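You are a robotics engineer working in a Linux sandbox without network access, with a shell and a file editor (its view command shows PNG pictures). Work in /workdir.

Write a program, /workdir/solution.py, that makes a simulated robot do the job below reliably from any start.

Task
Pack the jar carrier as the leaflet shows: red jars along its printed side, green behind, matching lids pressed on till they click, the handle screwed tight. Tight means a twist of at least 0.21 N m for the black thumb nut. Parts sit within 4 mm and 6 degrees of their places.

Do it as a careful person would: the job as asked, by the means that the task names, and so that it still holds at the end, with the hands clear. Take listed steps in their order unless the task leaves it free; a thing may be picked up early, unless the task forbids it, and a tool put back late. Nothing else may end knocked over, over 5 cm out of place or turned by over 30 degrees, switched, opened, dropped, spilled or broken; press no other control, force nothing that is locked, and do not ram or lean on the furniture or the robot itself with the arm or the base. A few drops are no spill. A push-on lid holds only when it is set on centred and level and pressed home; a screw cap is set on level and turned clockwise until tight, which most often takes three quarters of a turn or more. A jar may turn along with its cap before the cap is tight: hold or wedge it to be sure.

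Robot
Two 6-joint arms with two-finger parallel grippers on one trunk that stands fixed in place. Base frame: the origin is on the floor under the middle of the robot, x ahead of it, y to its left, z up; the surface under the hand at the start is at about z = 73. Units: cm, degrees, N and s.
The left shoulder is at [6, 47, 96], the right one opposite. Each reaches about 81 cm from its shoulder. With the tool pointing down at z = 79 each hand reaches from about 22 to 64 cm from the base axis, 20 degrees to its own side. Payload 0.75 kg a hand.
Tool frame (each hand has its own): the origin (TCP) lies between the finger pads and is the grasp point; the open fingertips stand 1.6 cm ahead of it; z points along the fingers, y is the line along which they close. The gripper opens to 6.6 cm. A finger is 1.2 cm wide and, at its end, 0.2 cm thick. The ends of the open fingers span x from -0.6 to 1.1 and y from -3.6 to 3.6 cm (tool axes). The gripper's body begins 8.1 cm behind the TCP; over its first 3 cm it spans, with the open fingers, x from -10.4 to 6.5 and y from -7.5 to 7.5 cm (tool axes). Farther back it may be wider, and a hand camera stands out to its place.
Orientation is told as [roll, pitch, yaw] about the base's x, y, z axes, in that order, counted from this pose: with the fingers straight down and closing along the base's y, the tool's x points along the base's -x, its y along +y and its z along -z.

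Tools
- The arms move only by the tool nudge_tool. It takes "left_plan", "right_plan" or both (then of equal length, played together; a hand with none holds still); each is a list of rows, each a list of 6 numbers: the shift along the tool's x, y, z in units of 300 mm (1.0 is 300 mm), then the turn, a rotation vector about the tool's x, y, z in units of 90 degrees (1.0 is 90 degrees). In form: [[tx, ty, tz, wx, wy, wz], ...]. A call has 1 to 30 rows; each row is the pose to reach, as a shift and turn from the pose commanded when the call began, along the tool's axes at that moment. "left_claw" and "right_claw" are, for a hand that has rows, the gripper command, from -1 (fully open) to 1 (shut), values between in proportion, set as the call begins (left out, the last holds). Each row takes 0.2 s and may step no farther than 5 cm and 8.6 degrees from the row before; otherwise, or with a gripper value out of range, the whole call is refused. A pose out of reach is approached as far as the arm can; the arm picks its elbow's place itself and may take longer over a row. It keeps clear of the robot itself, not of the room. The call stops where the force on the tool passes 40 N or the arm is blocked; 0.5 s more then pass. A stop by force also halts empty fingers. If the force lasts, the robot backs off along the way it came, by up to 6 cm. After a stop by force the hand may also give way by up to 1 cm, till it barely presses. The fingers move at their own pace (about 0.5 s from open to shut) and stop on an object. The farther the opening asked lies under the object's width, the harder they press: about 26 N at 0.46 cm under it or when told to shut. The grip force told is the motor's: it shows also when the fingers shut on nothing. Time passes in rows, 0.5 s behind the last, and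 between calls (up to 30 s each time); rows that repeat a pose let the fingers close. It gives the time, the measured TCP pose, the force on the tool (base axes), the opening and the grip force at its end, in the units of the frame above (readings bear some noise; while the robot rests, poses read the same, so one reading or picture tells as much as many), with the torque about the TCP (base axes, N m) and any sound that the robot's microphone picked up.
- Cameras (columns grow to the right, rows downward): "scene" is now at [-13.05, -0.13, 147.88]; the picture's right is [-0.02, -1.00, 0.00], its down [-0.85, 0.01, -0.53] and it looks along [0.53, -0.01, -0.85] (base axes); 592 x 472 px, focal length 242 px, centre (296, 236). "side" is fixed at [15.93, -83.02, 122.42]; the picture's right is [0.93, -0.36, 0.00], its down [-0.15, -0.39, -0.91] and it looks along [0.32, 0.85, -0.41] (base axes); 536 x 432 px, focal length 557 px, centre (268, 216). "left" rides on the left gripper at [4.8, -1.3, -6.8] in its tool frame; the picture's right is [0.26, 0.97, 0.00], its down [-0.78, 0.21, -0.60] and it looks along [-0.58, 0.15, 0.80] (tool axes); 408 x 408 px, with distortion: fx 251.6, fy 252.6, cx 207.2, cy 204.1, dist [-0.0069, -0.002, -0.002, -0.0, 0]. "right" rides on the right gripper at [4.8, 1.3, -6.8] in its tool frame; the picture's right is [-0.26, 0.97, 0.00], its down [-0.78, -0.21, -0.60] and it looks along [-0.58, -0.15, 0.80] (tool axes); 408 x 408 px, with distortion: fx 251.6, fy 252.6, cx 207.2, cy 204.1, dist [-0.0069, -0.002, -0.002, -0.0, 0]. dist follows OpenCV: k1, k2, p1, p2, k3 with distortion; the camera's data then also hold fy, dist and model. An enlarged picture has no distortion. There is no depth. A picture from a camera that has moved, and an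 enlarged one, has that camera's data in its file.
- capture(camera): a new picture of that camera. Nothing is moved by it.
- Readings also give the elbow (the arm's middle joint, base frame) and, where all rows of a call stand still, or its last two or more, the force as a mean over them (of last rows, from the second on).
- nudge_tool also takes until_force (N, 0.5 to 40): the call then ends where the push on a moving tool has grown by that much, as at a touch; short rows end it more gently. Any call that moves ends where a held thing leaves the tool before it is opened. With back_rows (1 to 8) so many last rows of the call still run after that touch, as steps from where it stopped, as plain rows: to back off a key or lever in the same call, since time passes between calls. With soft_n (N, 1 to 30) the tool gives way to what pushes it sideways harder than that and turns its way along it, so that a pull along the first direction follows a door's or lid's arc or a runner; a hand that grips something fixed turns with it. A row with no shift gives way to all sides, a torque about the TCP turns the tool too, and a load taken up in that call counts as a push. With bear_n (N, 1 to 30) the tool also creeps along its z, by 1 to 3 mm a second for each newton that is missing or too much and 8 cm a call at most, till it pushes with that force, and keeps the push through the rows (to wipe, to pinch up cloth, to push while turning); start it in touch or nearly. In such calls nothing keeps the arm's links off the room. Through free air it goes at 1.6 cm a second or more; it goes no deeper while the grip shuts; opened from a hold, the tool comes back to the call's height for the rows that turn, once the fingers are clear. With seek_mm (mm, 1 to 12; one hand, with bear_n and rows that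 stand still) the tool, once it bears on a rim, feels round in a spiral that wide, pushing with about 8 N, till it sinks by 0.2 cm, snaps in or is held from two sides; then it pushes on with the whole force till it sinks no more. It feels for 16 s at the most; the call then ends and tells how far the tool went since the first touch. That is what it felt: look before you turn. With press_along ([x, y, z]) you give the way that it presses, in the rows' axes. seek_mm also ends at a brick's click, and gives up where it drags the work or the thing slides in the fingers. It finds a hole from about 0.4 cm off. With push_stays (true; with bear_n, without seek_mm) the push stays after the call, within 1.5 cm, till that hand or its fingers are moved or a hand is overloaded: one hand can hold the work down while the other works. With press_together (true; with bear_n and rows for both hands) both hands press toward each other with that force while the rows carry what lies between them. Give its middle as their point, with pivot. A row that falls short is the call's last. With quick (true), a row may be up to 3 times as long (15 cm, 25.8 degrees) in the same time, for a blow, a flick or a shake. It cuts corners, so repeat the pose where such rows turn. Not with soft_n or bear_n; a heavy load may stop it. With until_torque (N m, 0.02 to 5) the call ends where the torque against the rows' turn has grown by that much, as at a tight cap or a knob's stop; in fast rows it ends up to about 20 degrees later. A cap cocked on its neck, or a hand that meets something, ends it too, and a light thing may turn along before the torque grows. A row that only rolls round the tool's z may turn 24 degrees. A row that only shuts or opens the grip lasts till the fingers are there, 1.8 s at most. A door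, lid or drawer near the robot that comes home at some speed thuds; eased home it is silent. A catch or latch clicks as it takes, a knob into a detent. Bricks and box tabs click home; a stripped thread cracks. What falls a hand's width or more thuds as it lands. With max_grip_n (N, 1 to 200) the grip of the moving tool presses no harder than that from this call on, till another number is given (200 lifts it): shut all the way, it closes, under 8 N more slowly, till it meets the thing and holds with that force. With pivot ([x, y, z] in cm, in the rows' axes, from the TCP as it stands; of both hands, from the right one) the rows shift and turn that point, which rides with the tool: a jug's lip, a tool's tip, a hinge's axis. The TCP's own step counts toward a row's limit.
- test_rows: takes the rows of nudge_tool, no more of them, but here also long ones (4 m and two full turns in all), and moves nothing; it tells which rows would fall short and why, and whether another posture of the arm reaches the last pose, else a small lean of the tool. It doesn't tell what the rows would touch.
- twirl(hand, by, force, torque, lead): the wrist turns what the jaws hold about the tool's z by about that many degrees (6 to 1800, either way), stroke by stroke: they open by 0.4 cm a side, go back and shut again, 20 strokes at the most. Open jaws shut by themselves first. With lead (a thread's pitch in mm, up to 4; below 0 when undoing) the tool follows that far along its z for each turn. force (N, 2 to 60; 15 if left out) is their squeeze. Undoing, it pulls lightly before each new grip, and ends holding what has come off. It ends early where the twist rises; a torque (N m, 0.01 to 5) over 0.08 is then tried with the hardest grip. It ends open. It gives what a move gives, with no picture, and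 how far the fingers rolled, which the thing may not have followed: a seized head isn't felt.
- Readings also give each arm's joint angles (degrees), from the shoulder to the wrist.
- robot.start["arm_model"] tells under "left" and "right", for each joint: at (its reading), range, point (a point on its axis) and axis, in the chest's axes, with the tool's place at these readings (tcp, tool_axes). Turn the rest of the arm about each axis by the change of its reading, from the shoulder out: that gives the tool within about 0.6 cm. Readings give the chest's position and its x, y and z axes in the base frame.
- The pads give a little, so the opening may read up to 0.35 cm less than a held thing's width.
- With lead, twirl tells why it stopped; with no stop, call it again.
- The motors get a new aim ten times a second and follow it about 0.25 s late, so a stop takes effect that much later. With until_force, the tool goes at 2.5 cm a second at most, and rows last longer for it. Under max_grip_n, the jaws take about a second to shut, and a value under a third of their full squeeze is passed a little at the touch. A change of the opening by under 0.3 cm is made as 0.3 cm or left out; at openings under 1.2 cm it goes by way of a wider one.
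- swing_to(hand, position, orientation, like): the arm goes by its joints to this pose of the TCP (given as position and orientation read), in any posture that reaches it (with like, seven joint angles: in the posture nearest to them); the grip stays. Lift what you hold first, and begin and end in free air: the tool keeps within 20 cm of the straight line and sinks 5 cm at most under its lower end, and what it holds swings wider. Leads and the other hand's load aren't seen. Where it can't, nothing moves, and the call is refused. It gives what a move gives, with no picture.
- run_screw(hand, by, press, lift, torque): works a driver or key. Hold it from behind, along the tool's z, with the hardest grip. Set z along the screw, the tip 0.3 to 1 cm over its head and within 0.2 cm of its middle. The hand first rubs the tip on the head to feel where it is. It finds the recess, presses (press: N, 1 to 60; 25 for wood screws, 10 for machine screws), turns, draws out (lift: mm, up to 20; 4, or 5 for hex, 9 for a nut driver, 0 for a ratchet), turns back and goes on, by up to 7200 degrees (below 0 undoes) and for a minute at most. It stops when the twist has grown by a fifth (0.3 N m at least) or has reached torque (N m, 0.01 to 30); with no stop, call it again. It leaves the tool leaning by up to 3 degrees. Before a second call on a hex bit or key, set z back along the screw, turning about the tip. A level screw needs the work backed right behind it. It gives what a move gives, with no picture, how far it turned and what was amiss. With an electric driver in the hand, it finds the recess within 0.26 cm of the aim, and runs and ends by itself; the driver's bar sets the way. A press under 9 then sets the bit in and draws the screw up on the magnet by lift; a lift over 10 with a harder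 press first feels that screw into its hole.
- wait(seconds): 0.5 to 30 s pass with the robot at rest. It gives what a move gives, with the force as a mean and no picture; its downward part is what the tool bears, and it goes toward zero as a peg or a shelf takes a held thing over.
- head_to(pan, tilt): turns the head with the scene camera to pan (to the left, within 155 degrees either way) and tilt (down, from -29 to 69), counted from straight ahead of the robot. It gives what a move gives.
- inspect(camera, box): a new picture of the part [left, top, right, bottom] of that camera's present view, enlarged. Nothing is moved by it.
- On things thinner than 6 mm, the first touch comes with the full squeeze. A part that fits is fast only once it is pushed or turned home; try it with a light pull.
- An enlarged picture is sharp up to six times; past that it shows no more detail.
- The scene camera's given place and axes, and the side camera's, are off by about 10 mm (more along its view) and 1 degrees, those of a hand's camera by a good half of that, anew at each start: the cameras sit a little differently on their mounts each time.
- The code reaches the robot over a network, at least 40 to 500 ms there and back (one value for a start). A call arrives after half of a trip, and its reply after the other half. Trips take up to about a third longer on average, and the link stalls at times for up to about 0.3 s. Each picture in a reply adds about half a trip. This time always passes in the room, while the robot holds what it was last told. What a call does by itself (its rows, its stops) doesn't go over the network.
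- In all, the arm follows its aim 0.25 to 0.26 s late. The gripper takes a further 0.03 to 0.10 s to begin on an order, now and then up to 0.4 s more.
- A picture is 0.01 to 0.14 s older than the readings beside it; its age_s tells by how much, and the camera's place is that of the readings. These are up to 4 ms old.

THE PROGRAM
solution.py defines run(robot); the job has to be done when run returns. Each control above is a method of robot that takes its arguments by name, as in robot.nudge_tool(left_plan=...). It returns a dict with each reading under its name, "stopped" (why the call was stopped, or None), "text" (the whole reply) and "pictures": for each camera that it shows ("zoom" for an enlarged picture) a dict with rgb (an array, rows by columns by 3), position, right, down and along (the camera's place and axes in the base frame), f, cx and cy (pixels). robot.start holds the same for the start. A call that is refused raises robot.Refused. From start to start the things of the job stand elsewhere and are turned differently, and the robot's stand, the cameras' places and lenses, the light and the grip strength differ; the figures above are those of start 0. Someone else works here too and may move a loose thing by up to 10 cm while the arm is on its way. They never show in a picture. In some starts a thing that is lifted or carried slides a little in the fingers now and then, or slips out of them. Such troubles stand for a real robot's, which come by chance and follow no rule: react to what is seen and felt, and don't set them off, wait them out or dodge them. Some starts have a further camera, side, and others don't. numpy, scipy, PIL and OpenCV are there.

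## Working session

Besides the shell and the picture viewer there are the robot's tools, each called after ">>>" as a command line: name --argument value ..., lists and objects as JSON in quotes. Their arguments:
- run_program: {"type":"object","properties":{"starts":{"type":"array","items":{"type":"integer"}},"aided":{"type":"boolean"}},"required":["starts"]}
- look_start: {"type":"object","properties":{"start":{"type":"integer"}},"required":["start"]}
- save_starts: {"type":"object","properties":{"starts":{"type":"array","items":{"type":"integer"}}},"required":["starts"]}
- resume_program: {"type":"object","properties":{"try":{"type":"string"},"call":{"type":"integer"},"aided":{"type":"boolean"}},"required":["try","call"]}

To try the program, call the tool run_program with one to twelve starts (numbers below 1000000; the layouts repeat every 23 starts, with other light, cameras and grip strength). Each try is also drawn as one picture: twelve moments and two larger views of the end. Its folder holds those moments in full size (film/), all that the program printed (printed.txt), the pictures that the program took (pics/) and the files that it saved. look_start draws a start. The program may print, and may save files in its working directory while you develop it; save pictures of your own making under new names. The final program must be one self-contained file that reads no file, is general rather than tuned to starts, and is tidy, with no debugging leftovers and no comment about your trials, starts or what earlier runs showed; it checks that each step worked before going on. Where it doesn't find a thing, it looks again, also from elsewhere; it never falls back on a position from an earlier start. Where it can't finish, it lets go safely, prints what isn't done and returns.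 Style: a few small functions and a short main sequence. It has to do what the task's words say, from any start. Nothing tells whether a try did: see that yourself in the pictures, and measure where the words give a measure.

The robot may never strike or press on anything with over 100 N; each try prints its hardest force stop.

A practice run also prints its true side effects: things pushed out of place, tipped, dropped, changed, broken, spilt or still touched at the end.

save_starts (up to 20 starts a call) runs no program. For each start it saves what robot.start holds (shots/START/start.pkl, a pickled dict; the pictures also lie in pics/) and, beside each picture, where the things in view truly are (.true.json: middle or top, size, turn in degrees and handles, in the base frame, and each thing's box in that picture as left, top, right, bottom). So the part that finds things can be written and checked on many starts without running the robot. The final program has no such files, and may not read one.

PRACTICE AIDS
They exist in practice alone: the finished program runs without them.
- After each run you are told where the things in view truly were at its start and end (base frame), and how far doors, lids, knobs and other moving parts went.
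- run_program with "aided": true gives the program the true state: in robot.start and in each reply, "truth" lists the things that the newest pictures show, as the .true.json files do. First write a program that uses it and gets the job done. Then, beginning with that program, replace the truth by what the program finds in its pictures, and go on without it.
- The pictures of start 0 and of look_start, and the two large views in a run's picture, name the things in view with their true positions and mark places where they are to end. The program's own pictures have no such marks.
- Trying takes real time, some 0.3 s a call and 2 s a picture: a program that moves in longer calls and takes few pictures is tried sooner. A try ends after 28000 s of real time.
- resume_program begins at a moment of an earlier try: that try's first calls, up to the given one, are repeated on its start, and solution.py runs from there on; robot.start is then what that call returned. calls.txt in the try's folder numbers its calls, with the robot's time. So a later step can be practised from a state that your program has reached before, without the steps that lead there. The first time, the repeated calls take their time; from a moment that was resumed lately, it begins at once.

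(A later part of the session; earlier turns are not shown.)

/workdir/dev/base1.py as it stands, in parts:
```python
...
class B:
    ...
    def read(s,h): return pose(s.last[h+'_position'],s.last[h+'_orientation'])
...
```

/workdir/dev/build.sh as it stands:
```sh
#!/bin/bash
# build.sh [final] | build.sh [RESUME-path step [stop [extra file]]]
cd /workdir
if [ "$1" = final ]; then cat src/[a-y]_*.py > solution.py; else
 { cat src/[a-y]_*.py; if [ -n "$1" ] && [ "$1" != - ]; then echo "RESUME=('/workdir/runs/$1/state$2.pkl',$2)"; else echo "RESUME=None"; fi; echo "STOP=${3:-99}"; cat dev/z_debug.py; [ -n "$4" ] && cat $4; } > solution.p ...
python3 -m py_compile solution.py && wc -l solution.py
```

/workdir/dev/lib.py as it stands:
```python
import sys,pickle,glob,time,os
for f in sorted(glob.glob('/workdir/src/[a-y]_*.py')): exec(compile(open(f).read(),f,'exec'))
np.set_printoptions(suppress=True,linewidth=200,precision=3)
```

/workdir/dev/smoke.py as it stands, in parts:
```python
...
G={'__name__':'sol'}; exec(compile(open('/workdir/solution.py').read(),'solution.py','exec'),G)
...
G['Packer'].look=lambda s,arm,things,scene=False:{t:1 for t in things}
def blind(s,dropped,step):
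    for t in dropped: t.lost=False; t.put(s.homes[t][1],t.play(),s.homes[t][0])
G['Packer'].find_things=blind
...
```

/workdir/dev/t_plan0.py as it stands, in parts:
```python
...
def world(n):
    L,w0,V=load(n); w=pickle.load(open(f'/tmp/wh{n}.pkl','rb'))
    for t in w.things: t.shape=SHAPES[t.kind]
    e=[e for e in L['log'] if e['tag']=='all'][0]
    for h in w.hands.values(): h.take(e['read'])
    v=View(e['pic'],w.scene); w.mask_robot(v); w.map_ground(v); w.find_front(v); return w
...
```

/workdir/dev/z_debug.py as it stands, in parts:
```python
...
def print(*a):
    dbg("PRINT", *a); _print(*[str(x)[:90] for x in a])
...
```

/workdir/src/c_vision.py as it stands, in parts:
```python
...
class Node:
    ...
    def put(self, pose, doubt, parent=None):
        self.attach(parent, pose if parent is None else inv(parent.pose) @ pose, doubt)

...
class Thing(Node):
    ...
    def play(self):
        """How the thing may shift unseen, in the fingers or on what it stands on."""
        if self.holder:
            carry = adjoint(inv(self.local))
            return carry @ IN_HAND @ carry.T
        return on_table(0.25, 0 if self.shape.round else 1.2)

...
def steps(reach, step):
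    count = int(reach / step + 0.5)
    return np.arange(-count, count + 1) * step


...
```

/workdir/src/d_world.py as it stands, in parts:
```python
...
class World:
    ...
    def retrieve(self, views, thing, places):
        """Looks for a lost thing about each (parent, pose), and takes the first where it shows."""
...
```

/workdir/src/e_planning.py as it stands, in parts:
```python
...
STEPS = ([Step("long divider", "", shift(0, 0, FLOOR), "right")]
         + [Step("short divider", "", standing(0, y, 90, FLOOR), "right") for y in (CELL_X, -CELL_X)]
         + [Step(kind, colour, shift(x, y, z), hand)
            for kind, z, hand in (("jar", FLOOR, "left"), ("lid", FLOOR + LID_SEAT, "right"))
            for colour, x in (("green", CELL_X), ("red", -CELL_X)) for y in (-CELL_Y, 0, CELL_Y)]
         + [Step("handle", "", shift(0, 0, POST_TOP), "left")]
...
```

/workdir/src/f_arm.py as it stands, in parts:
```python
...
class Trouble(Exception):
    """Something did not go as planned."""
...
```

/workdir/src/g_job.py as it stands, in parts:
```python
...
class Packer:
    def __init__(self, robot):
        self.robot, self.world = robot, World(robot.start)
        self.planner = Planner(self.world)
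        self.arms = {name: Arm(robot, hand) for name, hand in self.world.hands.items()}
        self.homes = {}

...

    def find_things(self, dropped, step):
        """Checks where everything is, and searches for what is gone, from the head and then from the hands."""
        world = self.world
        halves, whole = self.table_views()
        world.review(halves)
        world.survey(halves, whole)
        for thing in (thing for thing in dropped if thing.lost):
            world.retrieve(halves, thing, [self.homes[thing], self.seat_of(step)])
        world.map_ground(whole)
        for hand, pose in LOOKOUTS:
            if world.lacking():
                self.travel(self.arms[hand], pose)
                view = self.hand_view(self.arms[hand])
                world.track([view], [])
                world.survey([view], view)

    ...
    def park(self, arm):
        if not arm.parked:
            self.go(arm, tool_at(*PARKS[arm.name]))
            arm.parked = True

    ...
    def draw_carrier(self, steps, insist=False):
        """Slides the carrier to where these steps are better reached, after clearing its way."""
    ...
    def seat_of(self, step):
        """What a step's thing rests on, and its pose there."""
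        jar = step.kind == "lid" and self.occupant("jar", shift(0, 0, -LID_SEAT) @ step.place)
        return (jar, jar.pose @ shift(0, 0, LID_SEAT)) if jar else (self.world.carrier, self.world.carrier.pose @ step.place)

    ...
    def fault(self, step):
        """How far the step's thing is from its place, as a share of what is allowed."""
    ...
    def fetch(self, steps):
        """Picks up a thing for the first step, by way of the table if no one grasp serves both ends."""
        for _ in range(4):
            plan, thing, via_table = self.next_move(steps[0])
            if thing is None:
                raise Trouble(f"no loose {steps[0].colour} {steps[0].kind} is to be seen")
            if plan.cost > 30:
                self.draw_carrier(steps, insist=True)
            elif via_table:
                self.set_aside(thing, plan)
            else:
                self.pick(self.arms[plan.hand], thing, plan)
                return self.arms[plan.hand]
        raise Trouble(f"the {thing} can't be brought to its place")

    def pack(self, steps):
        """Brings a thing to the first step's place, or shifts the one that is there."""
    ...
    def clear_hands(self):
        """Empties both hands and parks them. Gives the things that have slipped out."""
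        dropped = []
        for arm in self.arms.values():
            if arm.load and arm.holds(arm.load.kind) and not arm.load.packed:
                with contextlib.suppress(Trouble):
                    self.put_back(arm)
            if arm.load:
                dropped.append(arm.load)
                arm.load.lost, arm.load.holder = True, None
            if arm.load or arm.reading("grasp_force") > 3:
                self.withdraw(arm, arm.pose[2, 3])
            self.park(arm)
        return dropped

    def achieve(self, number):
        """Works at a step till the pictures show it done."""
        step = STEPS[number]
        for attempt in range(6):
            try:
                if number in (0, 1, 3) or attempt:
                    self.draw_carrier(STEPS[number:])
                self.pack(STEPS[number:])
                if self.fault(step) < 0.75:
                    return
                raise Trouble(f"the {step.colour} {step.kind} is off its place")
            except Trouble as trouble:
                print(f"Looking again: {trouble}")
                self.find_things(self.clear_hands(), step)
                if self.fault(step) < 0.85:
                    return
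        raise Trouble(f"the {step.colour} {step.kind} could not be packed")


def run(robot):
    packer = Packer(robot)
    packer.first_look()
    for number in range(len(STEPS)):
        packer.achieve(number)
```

```bash
cd /workdir; cat src/e_planning.py; cat dev/tools.py
```

```text
# ---------------------------------------------------------------- planning

REACH, NEAR, NEVER = 59.6, 2.0, 1e3
WIDTHS = {"jar": 5.0, "lid": 5.2, "nut": 2.94, "handle": 2.2, "long divider": 0.5, "short divider": 0.5}
LIFTS = {"carrier": 3.0, "long divider": 12.0, "short divider": 5.5, "jar": 6.0, "lid": 3.0, "handle": 4.5, "nut": 3.0}
LEAN_GAINS = {"long divider": 4.7, "short divider": 6.0, "jar": 9.0, "lid": 8.0, "handle": 6.0, "nut": 0.0}
CRAMPED_GAINS = {"jar": -0.5, "lid": 4.0}
LEANS = (0, 8, 15, 21, 27, 33, 38, 43)
Grasp = namedtuple("Grasp", "tool width cost")
Plan = namedtuple("Plan", "cost hand grasp source goal")
NO_PLAN = Plan(NEVER, None, None, None, None)
Step = namedtuple("Step", "kind colour place hand")
STEPS = ([Step("long divider", "", shift(0, 0, FLOOR), "right")]
         + [Step("short divider", "", standing(0, y, 90, FLOOR), "right") for y in (CELL_X, -CELL_X)]
         + [Step(kind, colour, shift(x, y, z), hand)
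            for kind, z, hand in (("jar", FLOOR, "left"), ("lid", FLOOR + LID_SEAT, "right"))
            for colour, x in (("green", CELL_X), ("red", -CELL_X)) for y in (-CELL_Y, 0, CELL_Y)]
         + [Step("handle", "", shift(0, 0, POST_TOP), "left")]
         + [Step("nut", "", shift(0, STUD_Y * side, HANDLE_TOP), hand) for hand, side in SIDE.items()])


def pinch(x, y, low, heading, lean):
    """The tool's pose with its fingertips about (x, y), reaching down to `low`, and leaning toward the heading."""
    height = low + 0.6 * np.cos(np.radians(lean)) + 0.48 * abs(np.sin(np.radians(lean)))
    return standing(x, y, heading, height) @ turn("y", -lean) @ DOWN @ shift(-PAD_X, 0, 0.6 - TIP)


@functools.cache
def grasps(kind, upright=False):
    """The ways to hold a thing, in its own frame."""
    if kind == "carrier":
        spots = [(-6.75, y, 2.7, heading, 0.8, 0.1 * abs(y)) for y in (-7, -5, -2, 0, 2, 5, 7) for heading in (-90, 90)]
        spots += [(x, y, 2.7, 0, 1.8, 1.5) for x in (-5.2, -4) for y in (-STUD_Y, STUD_Y)]
        spots += [(0, y, 8.0, heading, 2.2, 2.5) for y in (-STUD_Y, STUD_Y) for heading in (-90, 90)]
    elif SHAPES[kind].round:
        lows = {"jar": (4.0, 4.4), "lid": (0.25,), "nut": (0.55,)}[kind]
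        spots = [(0, 0, low, 0, WIDTHS[kind], 2.0 * (low - lows[0])) for low in lows]
    else:
        offsets = {"handle": range(-4, 3), "long divider": range(-3, 4), "short divider": (-4.5, -3.7, -3, -2, -1.2)}
        spots = [(0, y, 0.25 if kind == "handle" else 1.8, 90, WIDTHS[kind], 0.08 * y * y) for y in offsets[kind]]
    return [Grasp(pinch(x, y, low, heading, lean), width, cost + lean / 25 + (lean / 35) ** 4)
            for x, y, low, heading, width, cost in spots for lean in ((0,) if upright else LEANS)]


def stances(kind, pose):
    """The poses in which a thing looks just the same."""
    step = 360 if kind == "carrier" else 15 if SHAPES[kind].round else 180
    return np.array([pose @ turn("z", angle) for angle in range(0, 360, step)])


@functools.cache
def gripper_points(hand, width):
    """Points on the gripper, and the room that each of them needs."""
    hulls = gripper_hulls(hand, width)
    fingers = np.vstack([np.vstack([corners, skin(corners, 0.45)]) for corners in hulls[:2]])
    body = np.vstack([np.vstack([corners, skin(corners, 1.1)]) for corners in hulls[2:]])
    return np.vstack([fingers, body]), np.r_[np.full(len(fingers), 0.08), np.full(len(body), 0.4)]


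def gaps_to(bodies, points, needs=0.0):
    """For each body and each row of points, the least gap between them, up to NEAR."""
    gaps, needs = np.full((len(bodies), len(points)), NEAR), np.broadcast_to(needs, points.shape[:2])
    rows, columns = np.nonzero(points[..., 2] < TABLE + STUD_TOP + 2 * NEAR)
    points, needs = points[rows, columns], needs[rows, columns]
    for gap, (shape, pose) in zip(gaps, bodies):
        corners = apply(pose, shape.corners)
        near = np.flatnonzero(points[:, 2] < corners[:, 2].max() + NEAR + 0.4)
        near = near[(np.abs(points[near, :2] - pose[:2, 3]) < shape.radius + NEAR + 0.4).all(1)]
        local = apply(inv(pose), points[near])
        np.minimum.at(gap, rows[near], np.min([solid.gaps(local) for solid in shape.solids], 0) - needs[near])
    return gaps


@functools.cache
def gripper_solids(hand, width):
    return [Solid(corners) for corners in gripper_hulls(hand, width)]


def gripper_gaps(bodies, hand, width, tools):
    """For each body and each tool pose, the room to spare between the two. The studs are too thin to be
    met by the gripper's points, so they are tested against its solids."""
    points, needs = gripper_points(hand, round(width, 1))
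    gaps = gaps_to(bodies, apply(tools, points), needs)
    for gap, (shape, pose) in zip(gaps, bodies):
        if shape is SHAPES["carrier"]:
            studs = apply(inv(tools) @ pose, STUD_AXES)
            for solid in gripper_solids(hand, round(width, 1)):
                np.minimum(gap, solid.distances(studs).min(1) - STUD_RADIUS - 0.3, out=gap)
    return gaps


@contextlib.contextmanager
def supposing(thing, pose, gone=()):
    """For a while, the thing is believed to have this pose and the others to be gone."""
    base = thing.base
    thing.base = thing.local @ inv(thing.pose) @ pose @ inv(thing.local) @ base
    for other in gone:
        other.lost = True
    try:
        yield
    finally:
        thing.base = base
        for other in gone:
            other.lost = False


def heading_of(hand, tool):
    """The direction of the arm, and how far the gripper is turned from it."""
    wrist = wrist_reach(hand, tool)
    arm = np.degrees(np.arctan2(wrist[..., 1], wrist[..., 0]))
    return arm, (np.degrees(np.arctan2(-tool[..., 0, 1], tool[..., 1, 1])) - arm + 180) % 360 - 180


def within_reach(hand, tool):
    """The same pose, drawn level toward the shoulder if it is out of reach."""
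    wrist = wrist_reach(hand, tool)
    excess = max(0.0, 1 - np.sqrt(REACH ** 2 - wrist[2] ** 2) / norm(wrist[:2]))
    return shift(*(-excess * wrist[:2])) @ tool


def raised(pose, z):
    return shift(0, 0, z - pose[2, 3]) @ pose


def sweep(hand, start, end, step):
    """Poses after `start` up to `end`, about `step` cm apart, with the wrist on a straight line."""
    headings = [sum(heading_of(hand, pose)) for pose in (start, end)]
    first, last = (turn("z", -heading) @ frame(rotation=pose[:3, :3]) for heading, pose in zip(headings, (start, end)))
    bend = untwist(inv(first) @ last)
    count = int(max(norm(end[:3, 3] - start[:3, 3]) / step, abs(headings[1] - headings[0]) / (2.2 * step),
                    np.degrees(norm(bend)) / (2 * step))) + 1
    poses = []
    for share in np.arange(1, count + 1) / count:
        wrist = shoulder(hand) + (1 - share) * wrist_reach(hand, start) + share * wrist_reach(hand, end)
        heading = (1 - share) * headings[0] + share * headings[1]
        poses.append(frame(wrist) @ turn("z", heading) @ first @ twist(share * bend) @ shift(0, 0, WRIST))
    return poses


class Planner:
    """Chooses grasps, paths and places from what the world is believed to be."""

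    def __init__(self, world):
        self.world = world

    def costs(self, hand, tools, widths, bodies, lift, slack):
        """How awkward each tool pose is, if it is to be left straight upward by `lift`."""
        reach = np.maximum(*(norm(wrist_reach(hand, shift(0, 0, z) @ tools), axis=1) for z in (0, lift)))
        twisted = np.abs(heading_of(hand, tools)[1])
        costs = np.where((reach > REACH + slack) | (twisted > 140), NEVER, ramp(reach, 56.5, REACH) ** 2 + (twisted / 110) ** 2)
        for width in set(widths[costs < NEVER]):
            rows = np.flatnonzero((costs < NEVER) & (widths == width))
            points, needs = gripper_points(hand, round(width, 1))
            points = apply(tools[rows], points)
            height = points[..., 2] - TABLE
            gaps = np.vstack([gripper_gaps(bodies, hand, width, tools[rows]),
                              (height[:, needs > 0.1].min(1) - 0.5).clip(None, NEAR)])
            foreign = (1.5 - self.world.ground_at(points)).clip(0, 4) * ramp(-height, -22, -6) * (self.world.inboard(points) > 2)
            costs[rows] += np.where(gaps < -slack, NEVER, 0.8 / (gaps.clip(0) + 0.15) - 0.8 / (NEAR + 0.15)).sum(0)
            costs[rows] += foreign.max(1)
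        return costs

    def stance_costs(self, hand, thing, pose, options, room, slack=0.0):
        """For each grasp, the cost of the best stance of the thing at this pose, and that stance."""
        poses = stances(thing.kind, pose)
        tools = np.vstack([poses @ grasp.tool for grasp in options])
        widths = np.repeat([min(6.6, grasp.width + room) for grasp in options], len(poses))
        with supposing(thing, pose):
            bodies = self.world.bodies(thing if thing.shape.round else None)
        lift = LIFTS[thing.kind] if self.in_carrier(pose) else min(3.0, LIFTS[thing.kind])
        costs = self.costs(hand, tools, widths, bodies, lift, slack).reshape(len(options), -1)
        return costs.min(1), poses[costs.argmin(1)]

    def in_carrier(self, pose):
        return (np.abs(apply(inv(self.world.carrier.pose), pose[:3, 3])[:2]) < (7.15, 11.45)).all()

    def ends(self, thing, pose, room, upright=False):
        return {hand: self.stance_costs(hand, thing, pose, grasps(thing.kind, upright), room) for hand in SIDE}

    def join(self, thing, sources, goals, upright=False):
        """The best plan between a source and a goal, both as `ends` gives them."""
        options = grasps(thing.kind, upright)
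        return min((Plan(grasp.cost + sources[hand][0][k] + goals[hand][0][k], hand, grasp, sources[hand][1][k],
                         goals[hand][1][k]) for hand in sources for k, grasp in enumerate(options)), key=lambda p: p.cost)

    def direct(self, thing, goal):
        upright = thing.kind == "nut" and self.in_carrier(goal)
        return self.join(thing, self.ends(thing, thing.pose, 1.4, upright), self.ends(thing, goal, 0.8, upright), upright)

    def free_spots(self, thing, first, then, reserved, count=12):
        """Roomy spots on the bare table to which one hand can bring a thing for another, the best first."""
        spots = GROUND.reshape(-1, 3)
        spots = spots[np.abs(spots[:, 1]) < 40]
        spots = spots[np.minimum(self.world.ground_at(spots), self.world.inboard(spots) + 1) > thing.shape.radius + 1.5]
        rim = ring(thing.shape.radius, 0.5, 12)[:, :3]
        near, far = (gaps_to(self.world.bodies(thing) + reserved, spots[:, None] + rim * (k, k, 1)) for k in (1, 1 + 2 / thing.shape.radius))
        easy = {first: max(56, norm(thing.pose[:2, 3] - shoulder(first)[:2]) - 3), OTHER[first]: 56, then: 56}
        beyond = {hand: norm(spots[:, :2] - shoulder(hand)[:2], axis=1) - easy[hand] for hand in SIDE}
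        costs = (NEVER * (near.min(0) < 0.8) + (2 * NEAR - near - far).sum(0) + 0.04 * norm(spots - thing.pose[:3, 3], axis=1)
                 + sum(0.05 * beyond[hand].clip(0) ** 2 if hand in (first, then) else 0.2 * (8 - beyond[hand]).clip(0) for hand in SIDE))
        chosen = []
        while len(chosen) < count and costs.min() < NEVER:
            chosen.append(spots[costs.argmin()])
            costs[norm(spots - chosen[-1], axis=1) < 3.5] = NEVER
        return [frame(spot) for spot in chosen]

    def via_table(self, thing, goal, hand, reserved=()):
        """The best plan to set a thing down where that hand can take it on, to `goal` if one is given."""
        upright, plans = thing.kind == "nut", []
        sources = self.ends(thing, thing.pose, 1.4)
        goals = None if goal is None else self.ends(thing, goal, 0.8, upright)
        first = min(SIDE, key=lambda name: sources[name][0].min() - 6 * (name == hand))
        for spot in self.free_spots(thing, first, hand, list(reserved)):
            there = self.ends(thing, spot, 1.4)
            plan = self.join(thing, {first: sources[first]}, there)
            onward = self.ends(thing, spot, 1.4, True) if upright else there
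            rest = onward[hand][0].min() if goal is None else self.join(thing, onward, goals, upright).cost
            plans.append(plan._replace(cost=plan.cost + rest))
        return min(plans, key=lambda plan: plan.cost, default=NO_PLAN)

    def onward(self, things, goal, hand):
        """The best next move of one of the things toward a goal, as (plan, thing, whether it ends on the table)."""
        moves = [(self.direct(thing, goal), thing, False) for thing in things]
        if things and "divider" not in things[0].kind and min(plan.cost for plan, _, _ in moves) > 7:
            thing = min(things, key=lambda thing: norm(thing.pose[:3, 3] - shoulder(hand)))
            moves.append((self.via_table(thing, goal, hand), thing, True))
        return min(moves, key=lambda move: move[0].cost + 2 * move[2], default=(NO_PLAN, None, False))

    def strain(self, poses, steps):
        """Roughly how hard these steps are to reach, for each pose of the carrier."""
        total = 0.0
        for step in steps:
            places, height = apply(poses, step.place[None, :3, 3])[:, 0], step.place[2, 3] + LIFTS[step.kind] + 22
            handover = 6.0 if step.kind == "jar" else 2.0
            upright, costs = np.sqrt(REACH ** 2 - (TABLE + height - shoulder("left")[2]) ** 2), []
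            for hand, side in SIDE.items():
                behind_stud = step.place[0, 3] > 0 and step.place[1, 3] * side > CELL_X
                gain = (CRAMPED_GAINS if behind_stud else LEAN_GAINS)[step.kind]
                short = norm(places[:, :2] - shoulder(hand)[:2], axis=1) - upright - gain
                costs.append(ramp(short, -3, 0) ** 2 + 8 * ramp(short, -0.8, 0.2) + short.clip(0) + handover * (hand != step.hand))
            total += np.min(costs, 0)
        return total

    def slide(self, poses):
        """The carrier's poses on its way to each of these."""
        start, shares = self.world.carrier.pose, np.linspace(0.15, 1, 8)
        return np.array([[start @ twist(share * untwist(inv(start) @ pose)) for share in shares] for pose in poses])

    def work_poses(self, steps):
        """Poses for the carrier as (cost, pose, things in the way), the best first."""
        carrier = self.world.carrier
        rim = carrier.shape.solids[0].edges[:, :3]
        rim = rim[rim[:, 2] > FLOOR - 0.01][::3]
        poses = twists(np.arange(40, 53), np.arange(-8, 22), TABLE, 0, 0, yaw_of(carrier.pose) + np.arange(-12, 13, 4))
        fixed = [(thing.shape, thing.pose) for thing in self.world.known("rack")]
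        poses = poses[(self.world.inboard(apply(poses, rim)).min(1) > 0.5) & (gaps_to(fixed, apply(poses, rim)).min(0) > 0.5)]
        poses = poses[np.argsort(self.strain(poses, steps))[:1200]]
        loose = [thing for thing in self.world.known() if carrier not in thing.chain()]
        gaps = gaps_to([(t.shape, t.pose) for t in loose], apply(self.slide(poses), rim).reshape(len(poses), -1, 3))
        gaps += (1.0 - gaps_to([(t.shape, t.pose) for t in loose], apply(carrier.pose, rim)[None])).clip(0, 0.6)
        prices = np.array([[{"nut": 1.0, "lid": 2.0, "jar": 2.5, "handle": 8.0}.get(thing.kind, NEVER)] for thing in loose])
        moves = np.array([untwist(inv(carrier.pose) @ pose) for pose in poses])
        costs = (self.strain(poses, steps) + np.where(gaps < 0.9, prices, 0.5 * (NEAR - gaps.clip(None, NEAR))).sum(0)
                 + 0.1 * norm(moves[:, :3], axis=1) + 6 * np.abs(moves[:, 5]))
        while costs.min() < NEVER:
            best = costs.argmin()
            yield costs[best], poses[best], [thing for thing, gap in zip(loose, gaps[:, best]) if gap < 0.9]
            costs[norm(moves[:, [0, 1, 5]] * (1, 1, 12) - moves[best, [0, 1, 5]] * (1, 1, 12), axis=1) < 2.5] = NEVER

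    def route(self, hand, start, end, width, load=None, step=3.0):
        """Legs of poses from `start` up, across and down to `end`, as low as is safe."""
        bodies, points = self.world.bodies(load), gripper_points(hand, round(width, 1))[0]
        carried = apply(load.local, load.shape.skin) if load else points[:1]
        lowest = min(start[2, 3], end[2, 3])
        for z in np.r_[np.arange(lowest, TABLE + 26, 1.5), TABLE + 26]:
            first, last = (within_reach(hand, raised(pose, max(z, pose[2, 3]))) for pose in (start, end))
            across = np.array([first] + sweep(hand, first, last, 1.5))
            swept = apply(across, np.vstack([points, carried]))
            room = np.vstack([gripper_gaps(bodies, hand, width, across), gaps_to(bodies, apply(across, carried)),
                              swept[..., 2].min(1) - TABLE]).min(0)
            away = norm(across[:, None, :2, 3] - [start[:2, 3], end[:2, 3]], axis=2).min(1)
            foreign = (self.world.ground_at(swept) < 0) & (swept[..., 2] < TABLE + 12) & (self.world.inboard(swept) > 2)
            if (room >= 0.9 + 0.9 * ramp(away, 0, 6)).all() and not foreign[away > 6].any():
                break
        return [sweep(hand, a, b, step) for a, b in ((start, first), (first, last), (last, end)) if norm(a - b) > 0.05]
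exec(open('dev/lib.py').read())
def overlay(view,w,scale=1):
    im=cv2.resize(view.rgb,None,fx=scale,fy=scale,interpolation=cv2.INTER_CUBIC); im[~cv2.resize(view.free.astype(np.uint8),None,fx=scale,fy=scale).astype(bool)]//=2
    for s in w.sights(view):
        for p in view.project(apply(s.node.pose,s.edges[:,:3])): cv2.circle(im,tuple(np.round(((p+.5)*scale-.5)*16).astype(int)),10,(0,255,255),-1,cv2.LINE_AA,4)
    return im
def errs(w,truth):
    T=np.array([t['centre'][:2] for t in truth]); K=[t['name'].split()[-1] for t in truth]
    P=np.array([t.pose[:2,3] for t in w.known()]); N=np.array([t.kind.split()[-1] for t in w.known()])
    off=np.zeros(2); c=K.index('carrier'); off=w.carrier.pose[:2,3]-T[c]
    I=[np.argmin(norm(P-t-off,axis=1)+100*(N!=k)) for t,k in zip(T,K)]
    D=P[I]-T; A=P[I]-P[I].mean(0); B=T-T.mean(0); a=np.arctan2((B[:,0]*A[:,1]-B[:,1]*A[:,0]).sum(),(A*B).sum())
    R=turn('z',np.degrees(a))[:2,:2]; res=A-B@R.T
    col=sum(w.known()[i].colour!={'smooth':'red','crunchy':'green','red':'red','green':'green'}.get(t['name'].split()[0],'') for i,t in zip(I,truth))
    return f"off {D.mean(0).round(1)} rot {np.degrees(a):.1f} worst {norm(res,axis=1).max():.2f} {K[norm(res,axis=1).argmax()]} col {col}"
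def load(n):
    L=pickle.load(open(glob.glob(f'runs/00[78]_start{n}/log.pkl')[0],'rb')); w=World(L['start'])
    E=[e for e in L['log'] if e['tag'] in('half','all')]; w.scene.base=camera_pose(E[0]['pic'])
    for h in w.hands.values(): h.take(E[0]['read'])
    V=[View(e['pic'],w.scene) for e in E]
    for v in V: w.mask_robot(v)
    return L,w,V
import json
class Fixed:
    def __init__(s,pose): s.pose=pose
def logged(run):
    """All looks of a run as (number, name, View, things, tools)."""
    pics=sorted(glob.glob(f'runs/{run}/pics/*.png'),key=lambda f:int(os.path.basename(f).split('_')[0]))
    pics=[p for p in pics if not os.path.basename(p).startswith('000_')]; out=[]
    for f in sorted(glob.glob(f'runs/{run}/o*.pkl')):
        d=pickle.load(open(f,'rb')); k=int(os.path.basename(f)[1:4]); name=f.split('_')[-1][:-4]
        if 'pic' not in d and k<4: continue
        p=pics[d.get('pic',k+2)]; pic=json.load(open(p[:-3]+'json')); pic['rgb']=cv2.imread(p)[...,::-1].copy()
        v=View(pic,Fixed(d['cam'])); v.path=p
        for n,(pose,width) in d['tools'].items():
            hulls=[apply(pose,c) for c in gripper_hulls(n,width)]
            v.free&=~v.cover(hulls[:4] if n==name else hulls,0.15 if n==name else 0.5)
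        out.append((k,name,v,d['things'],d['tools']))
    return out
def fit_dims(looks,kind,make,x0,prior=0.3,windows=(4,3,2,2)):
    """Fits the parameters of a shape to logged looks, with a small free twist per sight."""
    x=np.array(x0,float); w=World.__new__(World)
    for window in windows:
        shape=make(x); H=np.eye(len(x))/prior**2; g=(np.array(x0)-x)/prior**2; n=0; alts=[make(x+0.004*e) for e in np.eye(len(x))]
        for k,name,v,things,tools in looks:
            for i,(kd,pose,held) in enumerate(things):
                if kd!=kind: continue
                others=[(SHAPES[a],b) for j,(a,b,c) in enumerate(things) if j!=i]
                eye=apply(inv(pose),v.camera.pose[:3,3]); E=shape.outline(eye); shown=w.visible(v,apply(pose,E[:,:3]),others+[(shape,pose)])
                A=[a.outline(eye) for a in alts]
                if shown.sum()<25: continue
                s=Sight(v,None,E[shown]); pose=s.refine(pose,spread(0.1,0.5),(3,2))
                if s.support<0.55: continue
                rel=inv(v.camera.pose)@pose; seen,nm=v.trace(rel,E[shown]); px=v.pixels(seen); off,cl=v.nearest_edges(px,nm,window)
                D=[]
                for a in A:
                    if len(a)!=len(E): a=a[np.argmin(norm(E[:,None,:3]-a[None,:,:3],axis=2)+10*(1-np.abs(E[:,3:]@a[:,3:].T)),axis=1)]
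                    D.append(((v.pixels(apply(rel,a[shown,:3]))-px)*nm).sum(1)/0.004)
                D=np.array(D).T; D[np.abs(D)>200]=0
                T=np.array([((v.pixels(apply(rel@twist(1e-4*e),E[shown,:3]))-px)*nm).sum(1)/1e-4 for e in np.eye(6)]).T
                wt=cl/(1+(off/(0.3*window))**2); M=np.c_[D,T]; HH=(M*wt[:,None]).T@M; gg=(M*wt[:,None]).T@off; m=len(x)
                P=inv(HH[m:,m:]+inv(spread(0.1,0.5))); H+=HH[:m,:m]-HH[:m,m:]@P@HH[m:,:m]; g+=gg[:m]-HH[:m,m:]@P@gg[m:]; n+=1
        x=x+np.linalg.solve(H,g)
    return x,np.sqrt(np.diag(inv(H))),n
def state(run,k):
    class U(pickle.Unpickler):
        def persistent_load(s, i): return globals()[i[1]] if i[0] == "cls" else SHAPES[i[1]]
    return U(open(f'runs/{run}/state{k}.pkl', "rb")).load()
```

```bash
cd /workdir; python3 - <<'E'
import re
s=open('src/g_job.py').read()
old=s[s.index('    def achieve(self, number):'):s.index('def run(robot):')]
new='''    def achieve(self, number):
        """Works at a step till the pictures show it done."""
        step = STEPS[number]
        for attempt in range(6):
            try:
                if attempt:
                    self.find_things(self.clear_hands(), step)
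                    if self.fault(step) < 0.85:
                        return
                if number in (0, 1, 3) or attempt:
                    self.draw_carrier(STEPS[number:])
                self.pack(STEPS[number:])
                if self.fault(step) < 0.75:
                    return
                raise Trouble(f"the {step} is off its place")
            except Trouble as trouble:
                print(f"Looking again: {trouble}")
        raise Trouble(f"the {step} could not be packed")


'''
s=s.replace(old,new).replace('no loose {steps[0].colour} {steps[0].kind} is','no loose {steps[0]} is')
s=s.replace('''        """Empties both hands and parks them. Gives the things that have slipped out."""
        dropped = []
''','''        """Empties both hands and parks them."""
''').replace('''                dropped.append(arm.load)
''','''                self.dropped.append(arm.load)
''').replace('''            self.park(arm)
        return dropped
''','''            self.park(arm)
''').replace("self.homes = {}","self.homes, self.dropped = {}, []").replace("def find_things(self, dropped, step):","def find_things(self, step):").replace('''        for thing in (thing for thing in dropped if thing.lost):
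            world.retrieve(halves, thing, [self.homes[thing], self.seat_of(step)])
''','''        for thing in (thing for thing in self.dropped if thing.lost):
            world.retrieve(halves, thing, [self.homes[thing], self.seat_of(step)])
        self.dropped = [thing for thing in self.dropped if thing.lost]
''').replace("                    self.find_things(self.clear_hands(), step)\n","                    self.clear_hands()\n                    self.find_things(step)\n")
open('src/g_job.py','w').write(s)
s=open('src/e_planning.py').read()
s=s.replace('''Step = namedtuple("Step", "kind colour place hand")
''','''

class Step(namedtuple("Step", "kind colour place hand")):
    """A thing's place in the carrier, and the hand that usually brings it."""

    def __str__(self):
        return f"{self.colour} {self.kind}".strip()


''')
open('src/e_planning.py','w').write(s)
s=open('dev/smoke.py').read()
s=s.replace('''def blind(s,dropped,step):
    for t in dropped: t.lost=False; t.put(s.homes[t][1],t.play(),s.homes[t][0])''','''def blind(s,step):
    for t in s.dropped: t.lost=False; t.put(s.homes[t][1],t.play(),s.homes[t][0])
    s.dropped=[]
_fault=G['Packer'].fault
G['Packer'].fault=lambda s,step:_fault(s,step)/3''')
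open('dev/smoke.py','w').write(s)
E
dev/build.sh - 0 15; time python3 dev/smoke.py 9 | tail; grep -c . /tmp/smoke/log.txt; grep -E "STEP|PRINT|FAULTS" /tmp/smoke/log.txt | cut -c1-150 | tail -20
```

```text
1935 solution.py
SystemError: STOP
calls 313 sim 307.0 real 41
740
 158  152.0 STEP 7 red jar
 175  169.0    FAULTS [0.39 0.03 0.23 0.1  0.1  0.13 0.51 0.13]
 175  169.0 STEP 8 red jar
 195  189.0    FAULTS [0.39 0.03 0.23 0.1  0.1  0.13 0.51 0.13 0.12]
 195  189.0 STEP 9 green lid
 215  209.0    FAULTS [0.39 0.03 0.23 0.08 0.1  0.13 0.51 0.13 0.12 0.08]
 215  209.0 STEP 10 green lid
 234  228.0    FAULTS [0.39 0.03 0.23 0.08 0.15 0.13 0.51 0.13 0.12 0.08 0.15]
 234  228.0 STEP 11 green lid
 254  248.0    FAULTS [0.39 0.03 0.23 0.08 0.15 0.13 0.51 0.13 0.12 0.08 0.15 0.13]
 254  248.0 STEP 12 red lid
 272  266.0    FAULTS [0.39 0.03 0.23 0.08 0.15 0.13 0.33 0.13 0.12 0.08 0.15 0.13 0.07]
 272  266.0 STEP 13 red lid
 292  286.0    FAULTS [0.39 0.03 0.23 0.08 0.15 0.13 0.33 0.09 0.12 0.08 0.15 0.13 0.07 0.09]
 292  286.0 STEP 14 red lid
 313  307.0    FAULTS [0.39 0.03 0.23 0.08 0.15 0.13 0.33 0.09 0.11 0.08 0.15 0.13 0.07 0.09 0.11]
 313  307.0 STEP 15  handle
 313  307.0 Traceback (most recent call last): / File "solution.py", line 1930, in run / globals()["STEPS_"] = STEPS; _run(Spy(robot)) / File "solutio
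 313  307.0 PRINT SystemError: STOP
 313  307.0 PRINT calls 313 sim 307.0 real 41
real	0m41.907s
user	0m49.592s
sys	0m0.517s
```

>>> run_program --starts '[10,9,1,0,2,7]' --aided true

```text
start 10: the program ran to its end; ended at 685 s after 388 calls; force stops 0; side effects: none; picture: runs/014_start10/film.png
truly, at the start (base frame, cm): jar carrier middle [54.3, -1.5, 80.5], turned -91.0 degrees; long divider middle [45.0, -28.3, 75.4], turned -91.0 degrees; short divider middle [38.0, -28.1, 75.4], turned -91.0 degrees; short divider middle [41.5, -28.2, 75.4], turned -91.0 degrees; smooth paste jar middle [40.0, 3.4, 76.4], turned -57.0 degrees; smooth paste jar middle [50.4, 16.6, 76.4], turned 114.0 degrees; smooth paste jar middle [60.5, 14.6, 76.4], turned -95.0 degrees; crunchy paste jar middle [39.9, 23.9, 76.4], turned -95.0 degrees; crunchy paste jar middle [50.4, 25.7, 76.4], turned -91.0 degrees; crunchy paste jar middle [63.1, 25.2, 76.4], turned 177.0 degrees; carrier handle middle [53.0, 31.5, 73.8], turned 0.0 degrees; red jar lid middle [55.5, -17.5, 73.7], turned -91.0 degrees; red jar lid middle [51.9, -27.2, 73.7], turned -92.0 degrees; red jar lid middle [51.9, -35.7, 73.7], turned -100.0 degrees; green jar lid middle [62.5, -18.3, 73.7], turned -90.0 degrees; green jar lid middle [60.6, -26.9, 73.7], turned -88.0 degrees
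truly, at the end (base frame, cm): jar carrier middle [41.4, -1.4, 80.5], turned -93.0 degrees; long divider middle [41.4, -1.5, 75.6], turned -93.0 degrees; short divider middle [41.6, 1.8, 75.6], turned 177.0 degrees; short divider middle [41.2, -4.8, 75.6], turned 177.0 degrees; smooth paste jar middle [38.5, 5.3, 77.2], turned 30.0 degrees; smooth paste jar middle [38.3, -1.3, 77.2], turned 96.0 degrees; smooth paste jar middle [37.9, -7.9, 77.2], turned -112.0 degrees; crunchy paste jar middle [45.2, 5.0, 77.2], turned -83.0 degrees; crunchy paste jar middle [44.9, -1.5, 77.2], turned -139.0 degrees; crunchy paste jar middle [44.4, -8.3, 77.2], turned 113.0 degrees; carrier handle middle [53.0, 31.5, 73.8], turned 0.0 degrees; red jar lid middle [38.3, -1.3, 80.3], turned -79.0 degrees; red jar lid middle [37.9, -7.9, 80.3], turned -155.0 degrees; red jar lid middle [38.5, 5.3, 80.3], turned 16.0 degrees; green jar lid middle [44.9, -1.5, 80.3], turned -78.0 degrees; green jar lid middle [44.4, -8.3, 80.3], turned -47.0 degrees
SystemError: STOP
calls 388 sim 684.3 real 1139

start 9: the program ran to its end; ended at 690 s after 405 calls; force stops 0; side effects: none; picture: runs/014_start9/film.png
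truly, at the start (base frame, cm): jar carrier middle [52.0, 5.2, 80.5], turned -90.0 degrees; long divider middle [42.6, -22.9, 75.4], turned -98.0 degrees; short divider middle [35.6, -21.9, 75.4], turned -98.0 degrees; short divider middle [39.1, -22.4, 75.4], turned -98.0 degrees; smooth paste jar middle [38.3, 22.0, 76.4], turned -118.0 degrees; smooth paste jar middle [53.6, 21.5, 76.4], turned -80.0 degrees; smooth paste jar middle [60.8, 20.8, 76.4], turned -92.0 degrees; crunchy paste jar middle [43.9, 30.7, 76.4], turned -104.0 degrees; crunchy paste jar middle [52.8, 30.9, 76.4], turned -97.0 degrees; crunchy paste jar middle [63.1, 29.1, 76.4], turned -94.0 degrees; carrier handle middle [53.0, 36.5, 73.8], turned 0.0 degrees; red jar lid middle [50.5, -12.6, 73.7], turned -76.0 degrees; red jar lid middle [55.6, -21.1, 73.7], turned -90.0 degrees; red jar lid middle [51.6, -31.6, 73.7], turned -69.0 degrees; green jar lid middle [61.7, -12.7, 73.7], turned -110.0 degrees; green jar lid middle [62.5, -21.4, 73.7], turned -91.0 degrees
truly, at the end (base frame, cm): jar carrier middle [40.8, 3.7, 80.5], turned -90.0 degrees; long divider middle [40.8, 3.7, 75.6], turned -90.0 degrees; short divider middle [40.8, 6.9, 75.6], turned 180.0 degrees; short divider middle [40.7, 0.4, 75.6], turned 180.0 degrees; smooth paste jar middle [37.7, 3.8, 77.2], turned -133.0 degrees; smooth paste jar middle [37.7, -2.9, 77.2], turned -80.0 degrees; smooth paste jar middle [37.6, 10.4, 77.2], turned 14.0 degrees; crunchy paste jar middle [44.0, 3.7, 77.2], turned -164.0 degrees; crunchy paste jar middle [44.2, 10.2, 77.2], turned -97.0 degrees; crunchy paste jar middle [44.1, -2.8, 77.2], turned -154.0 degrees; carrier handle middle [53.0, 36.5, 73.8], turned 0.0 degrees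; red jar lid middle [37.7, 3.8, 80.3], turned -92.0 degrees; red jar lid middle [37.7, -2.9, 80.3], turned -151.0 degrees; red jar lid middle [37.6, 10.4, 80.3], turned 37.0 degrees; green jar lid middle [44.0, 3.7, 80.3], turned -95.0 degrees; green jar lid middle [44.1, -2.8, 80.3], turned -89.0 degrees
SystemError: STOP
calls 405 sim 689.0 real 1158

start 1: the program ran to its end; ended at 870 s after 460 calls; force stops 0; side effects: none; picture: runs/014_start1/film.png
truly, at the start (base frame, cm): jar carrier middle [57.3, 3.9, 80.5], turned -91.0 degrees; long divider middle [42.0, -23.2, 75.4], turned -86.0 degrees; short divider middle [35.0, -23.7, 75.4], turned -86.0 degrees; short divider middle [38.5, -23.4, 75.4], turned -86.0 degrees; smooth paste jar middle [41.4, 16.2, 76.4], turned -115.0 degrees; smooth paste jar middle [52.3, 20.3, 76.4], turned -95.0 degrees; smooth paste jar middle [63.6, 20.7, 76.4], turned -98.0 degrees; crunchy paste jar middle [41.7, 27.9, 76.4], turned -123.0 degrees; crunchy paste jar middle [51.0, 28.9, 76.4], turned -82.0 degrees; crunchy paste jar middle [69.2, 30.1, 76.4], turned -73.0 degrees; carrier handle middle [51.0, 34.9, 73.8], turned 2.0 degrees; red jar lid middle [52.2, -13.1, 73.7], turned -83.0 degrees; red jar lid middle [49.5, -20.3, 73.7], turned -87.0 degrees; red jar lid middle [53.8, -27.6, 73.7], turned -89.0 degrees; green jar lid middle [63.0, -13.2, 73.7], turned 24.0 degrees; green jar lid middle [65.8, -22.4, 73.7], turned -100.0 degrees
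truly, at the end (base frame, cm): jar carrier middle [42.4, -0.1, 80.5], turned -86.0 degrees; long divider middle [42.4, -0.1, 75.6], turned -86.0 degrees; short divider middle [42.1, 3.2, 75.6], turned -177.0 degrees; short divider middle [42.7, -3.3, 75.6], turned -176.0 degrees; smooth paste jar middle [38.6, 6.2, 77.2], turned -22.0 degrees; smooth paste jar middle [39.7, -7.0, 77.2], turned -106.0 degrees; smooth paste jar middle [39.3, -0.3, 77.2], turned -105.0 degrees; crunchy paste jar middle [45.4, 6.6, 77.2], turned -149.0 degrees; crunchy paste jar middle [46.1, -6.6, 77.2], turned -138.0 degrees; crunchy paste jar middle [45.8, 0.2, 77.2], turned -131.0 degrees; carrier handle middle [51.0, 34.9, 73.8], turned 2.0 degrees; red jar lid middle [38.6, 6.2, 80.3], turned -139.0 degrees; red jar lid middle [39.3, -0.3, 80.3], turned -68.0 degrees; red jar lid middle [39.7, -7.0, 80.3], turned -115.0 degrees; green jar lid middle [45.8, 0.2, 80.3], turned 87.0 degrees; green jar lid middle [46.1, -6.6, 80.3], turned -156.0 degrees
SystemError: STOP
calls 460 sim 868.9 real 1409

start 0: the program ran to its end; ended at 767 s after 484 calls; force stops 0; side effects: none; picture: runs/014_start0/film.png
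truly, at the start (base frame, cm): jar carrier middle [54.0, -1.0, 80.5], turned -90.0 degrees; long divider middle [46.9, -26.4, 75.4], turned -88.0 degrees; short divider middle [39.9, -26.6, 75.4], turned -88.0 degrees; short divider middle [43.4, -26.5, 75.4], turned -88.0 degrees; smooth paste jar middle [39.7, 14.7, 76.4], turned 81.0 degrees; smooth paste jar middle [49.1, 17.3, 76.4], turned -91.0 degrees; smooth paste jar middle [61.2, 15.3, 76.4], turned -95.0 degrees; crunchy paste jar middle [41.9, 25.0, 76.4], turned -94.0 degrees; crunchy paste jar middle [51.5, 25.4, 76.4], turned -117.0 degrees; crunchy paste jar middle [61.7, 23.0, 76.4], turned 5.0 degrees; carrier handle middle [55.6, 31.7, 73.8], turned -1.0 degrees; red jar lid middle [53.4, -17.6, 73.7], turned -77.0 degrees; red jar lid middle [40.8, -14.7, 73.7], turned -100.0 degrees; red jar lid middle [53.7, -35.2, 73.7], turned -87.0 degrees; green jar lid middle [61.6, -17.0, 73.7], turned -95.0 degrees; green jar lid middle [54.3, -27.2, 73.7], turned -90.0 degrees
truly, at the end (base frame, cm): jar carrier middle [42.0, -1.0, 80.5], turned -91.0 degrees; long divider middle [42.0, -1.0, 75.6], turned -91.0 degrees; short divider middle [42.0, 2.2, 75.6], turned 178.0 degrees; short divider middle [42.0, -4.3, 75.6], turned 178.0 degrees; smooth paste jar middle [39.0, 5.7, 77.2], turned -175.0 degrees; smooth paste jar middle [38.9, -1.0, 77.2], turned -91.0 degrees; smooth paste jar middle [38.6, -7.6, 77.2], turned -108.0 degrees; crunchy paste jar middle [45.5, 5.5, 77.2], turned -95.0 degrees; crunchy paste jar middle [45.5, -0.8, 77.2], turned -133.0 degrees; crunchy paste jar middle [45.2, -7.7, 77.2], turned -26.0 degrees; carrier handle middle [55.6, 31.7, 73.8], turned -1.0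 degrees; red jar lid middle [39.0, 5.7, 80.3], turned -94.0 degrees; red jar lid middle [38.6, -7.6, 80.3], turned 139.0 degrees; red jar lid middle [38.9, -1.0, 80.3], turned -88.0 degrees; green jar lid middle [45.5, -0.8, 80.3], turned -67.0 degrees; green jar lid middle [45.2, -7.7, 80.3], turned -91.0 degrees
Looking again: stopped in row 6 (left hand): the held thing left the tool; the commanded p
Looking again: the green lid is off its place
SystemError: STOP
calls 484 sim 766.7 real 1298

start 2: the program ran to its end; ended at 540 s after 288 calls; force stops 0; side effects: none; picture: runs/014_start2/film.png
truly, at the start (base frame, cm): jar carrier middle [55.3, -0.1, 80.5], turned -96.0 degrees; long divider middle [43.5, -28.8, 75.4], turned -92.0 degrees; short divider middle [36.5, -28.6, 75.4], turned -92.0 degrees; short divider middle [40.0, -28.7, 75.4], turned -92.0 degrees; smooth paste jar middle [36.3, 8.9, 76.4], turned -93.0 degrees; smooth paste jar middle [47.5, 17.3, 76.4], turned -96.0 degrees; smooth paste jar middle [63.5, 17.0, 76.4], turned -101.0 degrees; crunchy paste jar middle [37.5, 19.5, 76.4], turned -106.0 degrees; crunchy paste jar middle [52.8, 25.8, 76.4], turned -104.0 degrees; crunchy paste jar middle [60.6, 25.5, 76.4], turned -80.0 degrees; carrier handle middle [53.0, 31.5, 73.8], turned 0.0 degrees; red jar lid middle [48.8, -18.2, 73.7], turned -92.0 degrees; red jar lid middle [53.0, -26.2, 73.7], turned -98.0 degrees; red jar lid middle [53.8, -34.6, 73.7], turned -65.0 degrees; green jar lid middle [60.8, -17.9, 73.7], turned -132.0 degrees; green jar lid middle [63.0, -27.1, 73.7], turned -96.0 degrees
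truly, at the end (base frame, cm): jar carrier middle [42.2, 1.1, 80.5], turned -95.0 degrees; long divider middle [42.2, 1.2, 75.6], turned -96.0 degrees; short divider middle [37.3, -26.2, 74.8], turned -93.0 degrees; short divider middle [39.9, -28.6, 75.4], turned -93.0 degrees; smooth paste jar middle [43.3, 25.8, 76.4], turned -63.0 degrees; smooth paste jar middle [47.5, 17.3, 76.4], turned -96.0 degrees; smooth paste jar middle [63.5, 17.0, 76.4], turned -101.0 degrees; crunchy paste jar middle [37.5, 19.5, 76.4], turned -106.0 degrees; crunchy paste jar middle [52.8, 25.8, 76.4], turned -104.0 degrees; crunchy paste jar middle [60.6, 25.5, 76.4], turned -80.0 degrees; carrier handle middle [53.0, 31.5, 73.8], turned 0.0 degrees; red jar lid middle [48.8, -18.2, 73.7], turned -92.0 degrees; red jar lid middle [53.0, -26.2, 73.7], turned -98.0 degrees; red jar lid middle [53.8, -34.6, 73.7], turned -65.0 degrees; green jar lid middle [60.8, -17.9, 73.7], turned -132.0 degrees; green jar lid middle [63.0, -27.1, 73.7], turned -96.0 degrees
Trying again: the long divider caught on a rim
Looking again: the long divider can't be put down as it is held
Trying again: the short divider did not go home
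Looking again: the short divider can't be put down as it is held
Looking again: the short divider is not where it was
Trying again: the short divider did not go home
Looking again: the short divider can't be put down as it is held
Looking again: the fingers did not close on the short divider
Looking again: the short divider is not where it was
Looking again: the short divider is not where it was
<run_path>.Trouble: the short divider could not be packed
calls 288 sim 539.5 real 879

start 7: the program ran to its end; ended at 1053 s after 536 calls; force stops 0; side effects: none; picture: runs/014_start7/film.png
truly, at the start (base frame, cm): jar carrier middle [57.1, -2.3, 80.5], turned -88.0 degrees; long divider middle [45.4, -25.5, 75.4], turned -64.0 degrees; short divider middle [39.1, -28.7, 75.4], turned -64.0 degrees; short divider middle [42.2, -27.1, 75.4], turned -64.0 degrees; smooth paste jar middle [41.1, 16.0, 76.4], turned 0.0 degrees; smooth paste jar middle [51.7, 15.1, 76.4], turned -59.0 degrees; smooth paste jar middle [60.2, 14.6, 76.4], turned 16.0 degrees; crunchy paste jar middle [37.0, 23.1, 76.4], turned -78.0 degrees; crunchy paste jar middle [47.9, 25.6, 76.4], turned -75.0 degrees; crunchy paste jar middle [57.5, 25.3, 76.4], turned -118.0 degrees; carrier handle middle [53.0, 31.5, 73.8], turned 0.0 degrees; red jar lid middle [54.0, -18.3, 73.7], turned -90.0 degrees; red jar lid middle [54.0, -26.6, 73.7], turned -90.0 degrees; red jar lid middle [54.2, -36.6, 73.7], turned -88.0 degrees; green jar lid middle [62.5, -18.3, 73.7], turned -90.0 degrees; green jar lid middle [69.7, -28.7, 73.7], turned -98.0 degrees
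truly, at the end (base frame, cm): jar carrier middle [42.2, -1.5, 80.5], turned -90.0 degrees; long divider middle [42.1, -1.6, 75.6], turned -89.0 degrees; short divider middle [42.2, -5.0, 75.6], turned -174.0 degrees; short divider middle [42.1, 1.6, 75.6], turned 180.0 degrees; smooth paste jar middle [39.0, -1.6, 77.2], turned 1.0 degrees; smooth paste jar middle [38.9, -8.2, 77.2], turned -59.0 degrees; smooth paste jar middle [38.8, 5.2, 77.2], turned 106.0 degrees; crunchy paste jar middle [45.6, -8.1, 77.2], turned -89.0 degrees; crunchy paste jar middle [45.5, -1.6, 77.2], turned -118.0 degrees; crunchy paste jar middle [45.6, 5.0, 77.2], turned -107.0 degrees; carrier handle middle [53.0, 31.5, 73.8], turned 0.0 degrees; red jar lid middle [39.0, -1.6, 80.3], turned -45.0 degrees; red jar lid middle [38.9, -8.2, 80.3], turned -165.0 degrees; red jar lid middle [38.8, 5.2, 80.3], turned 32.0 degrees; green jar lid middle [45.5, -1.6, 80.3], turned -14.0 degrees; green jar lid middle [45.6, 5.0, 80.3], turned -37.0 degrees
Looking again: the green jar is off its place
Looking again: the green jar can't be put down as it is held
Trying again: the red jar did not go home
Looking again: the red lid is off its place
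SystemError: STOP
calls 536 sim 1052.0 real 1712
```

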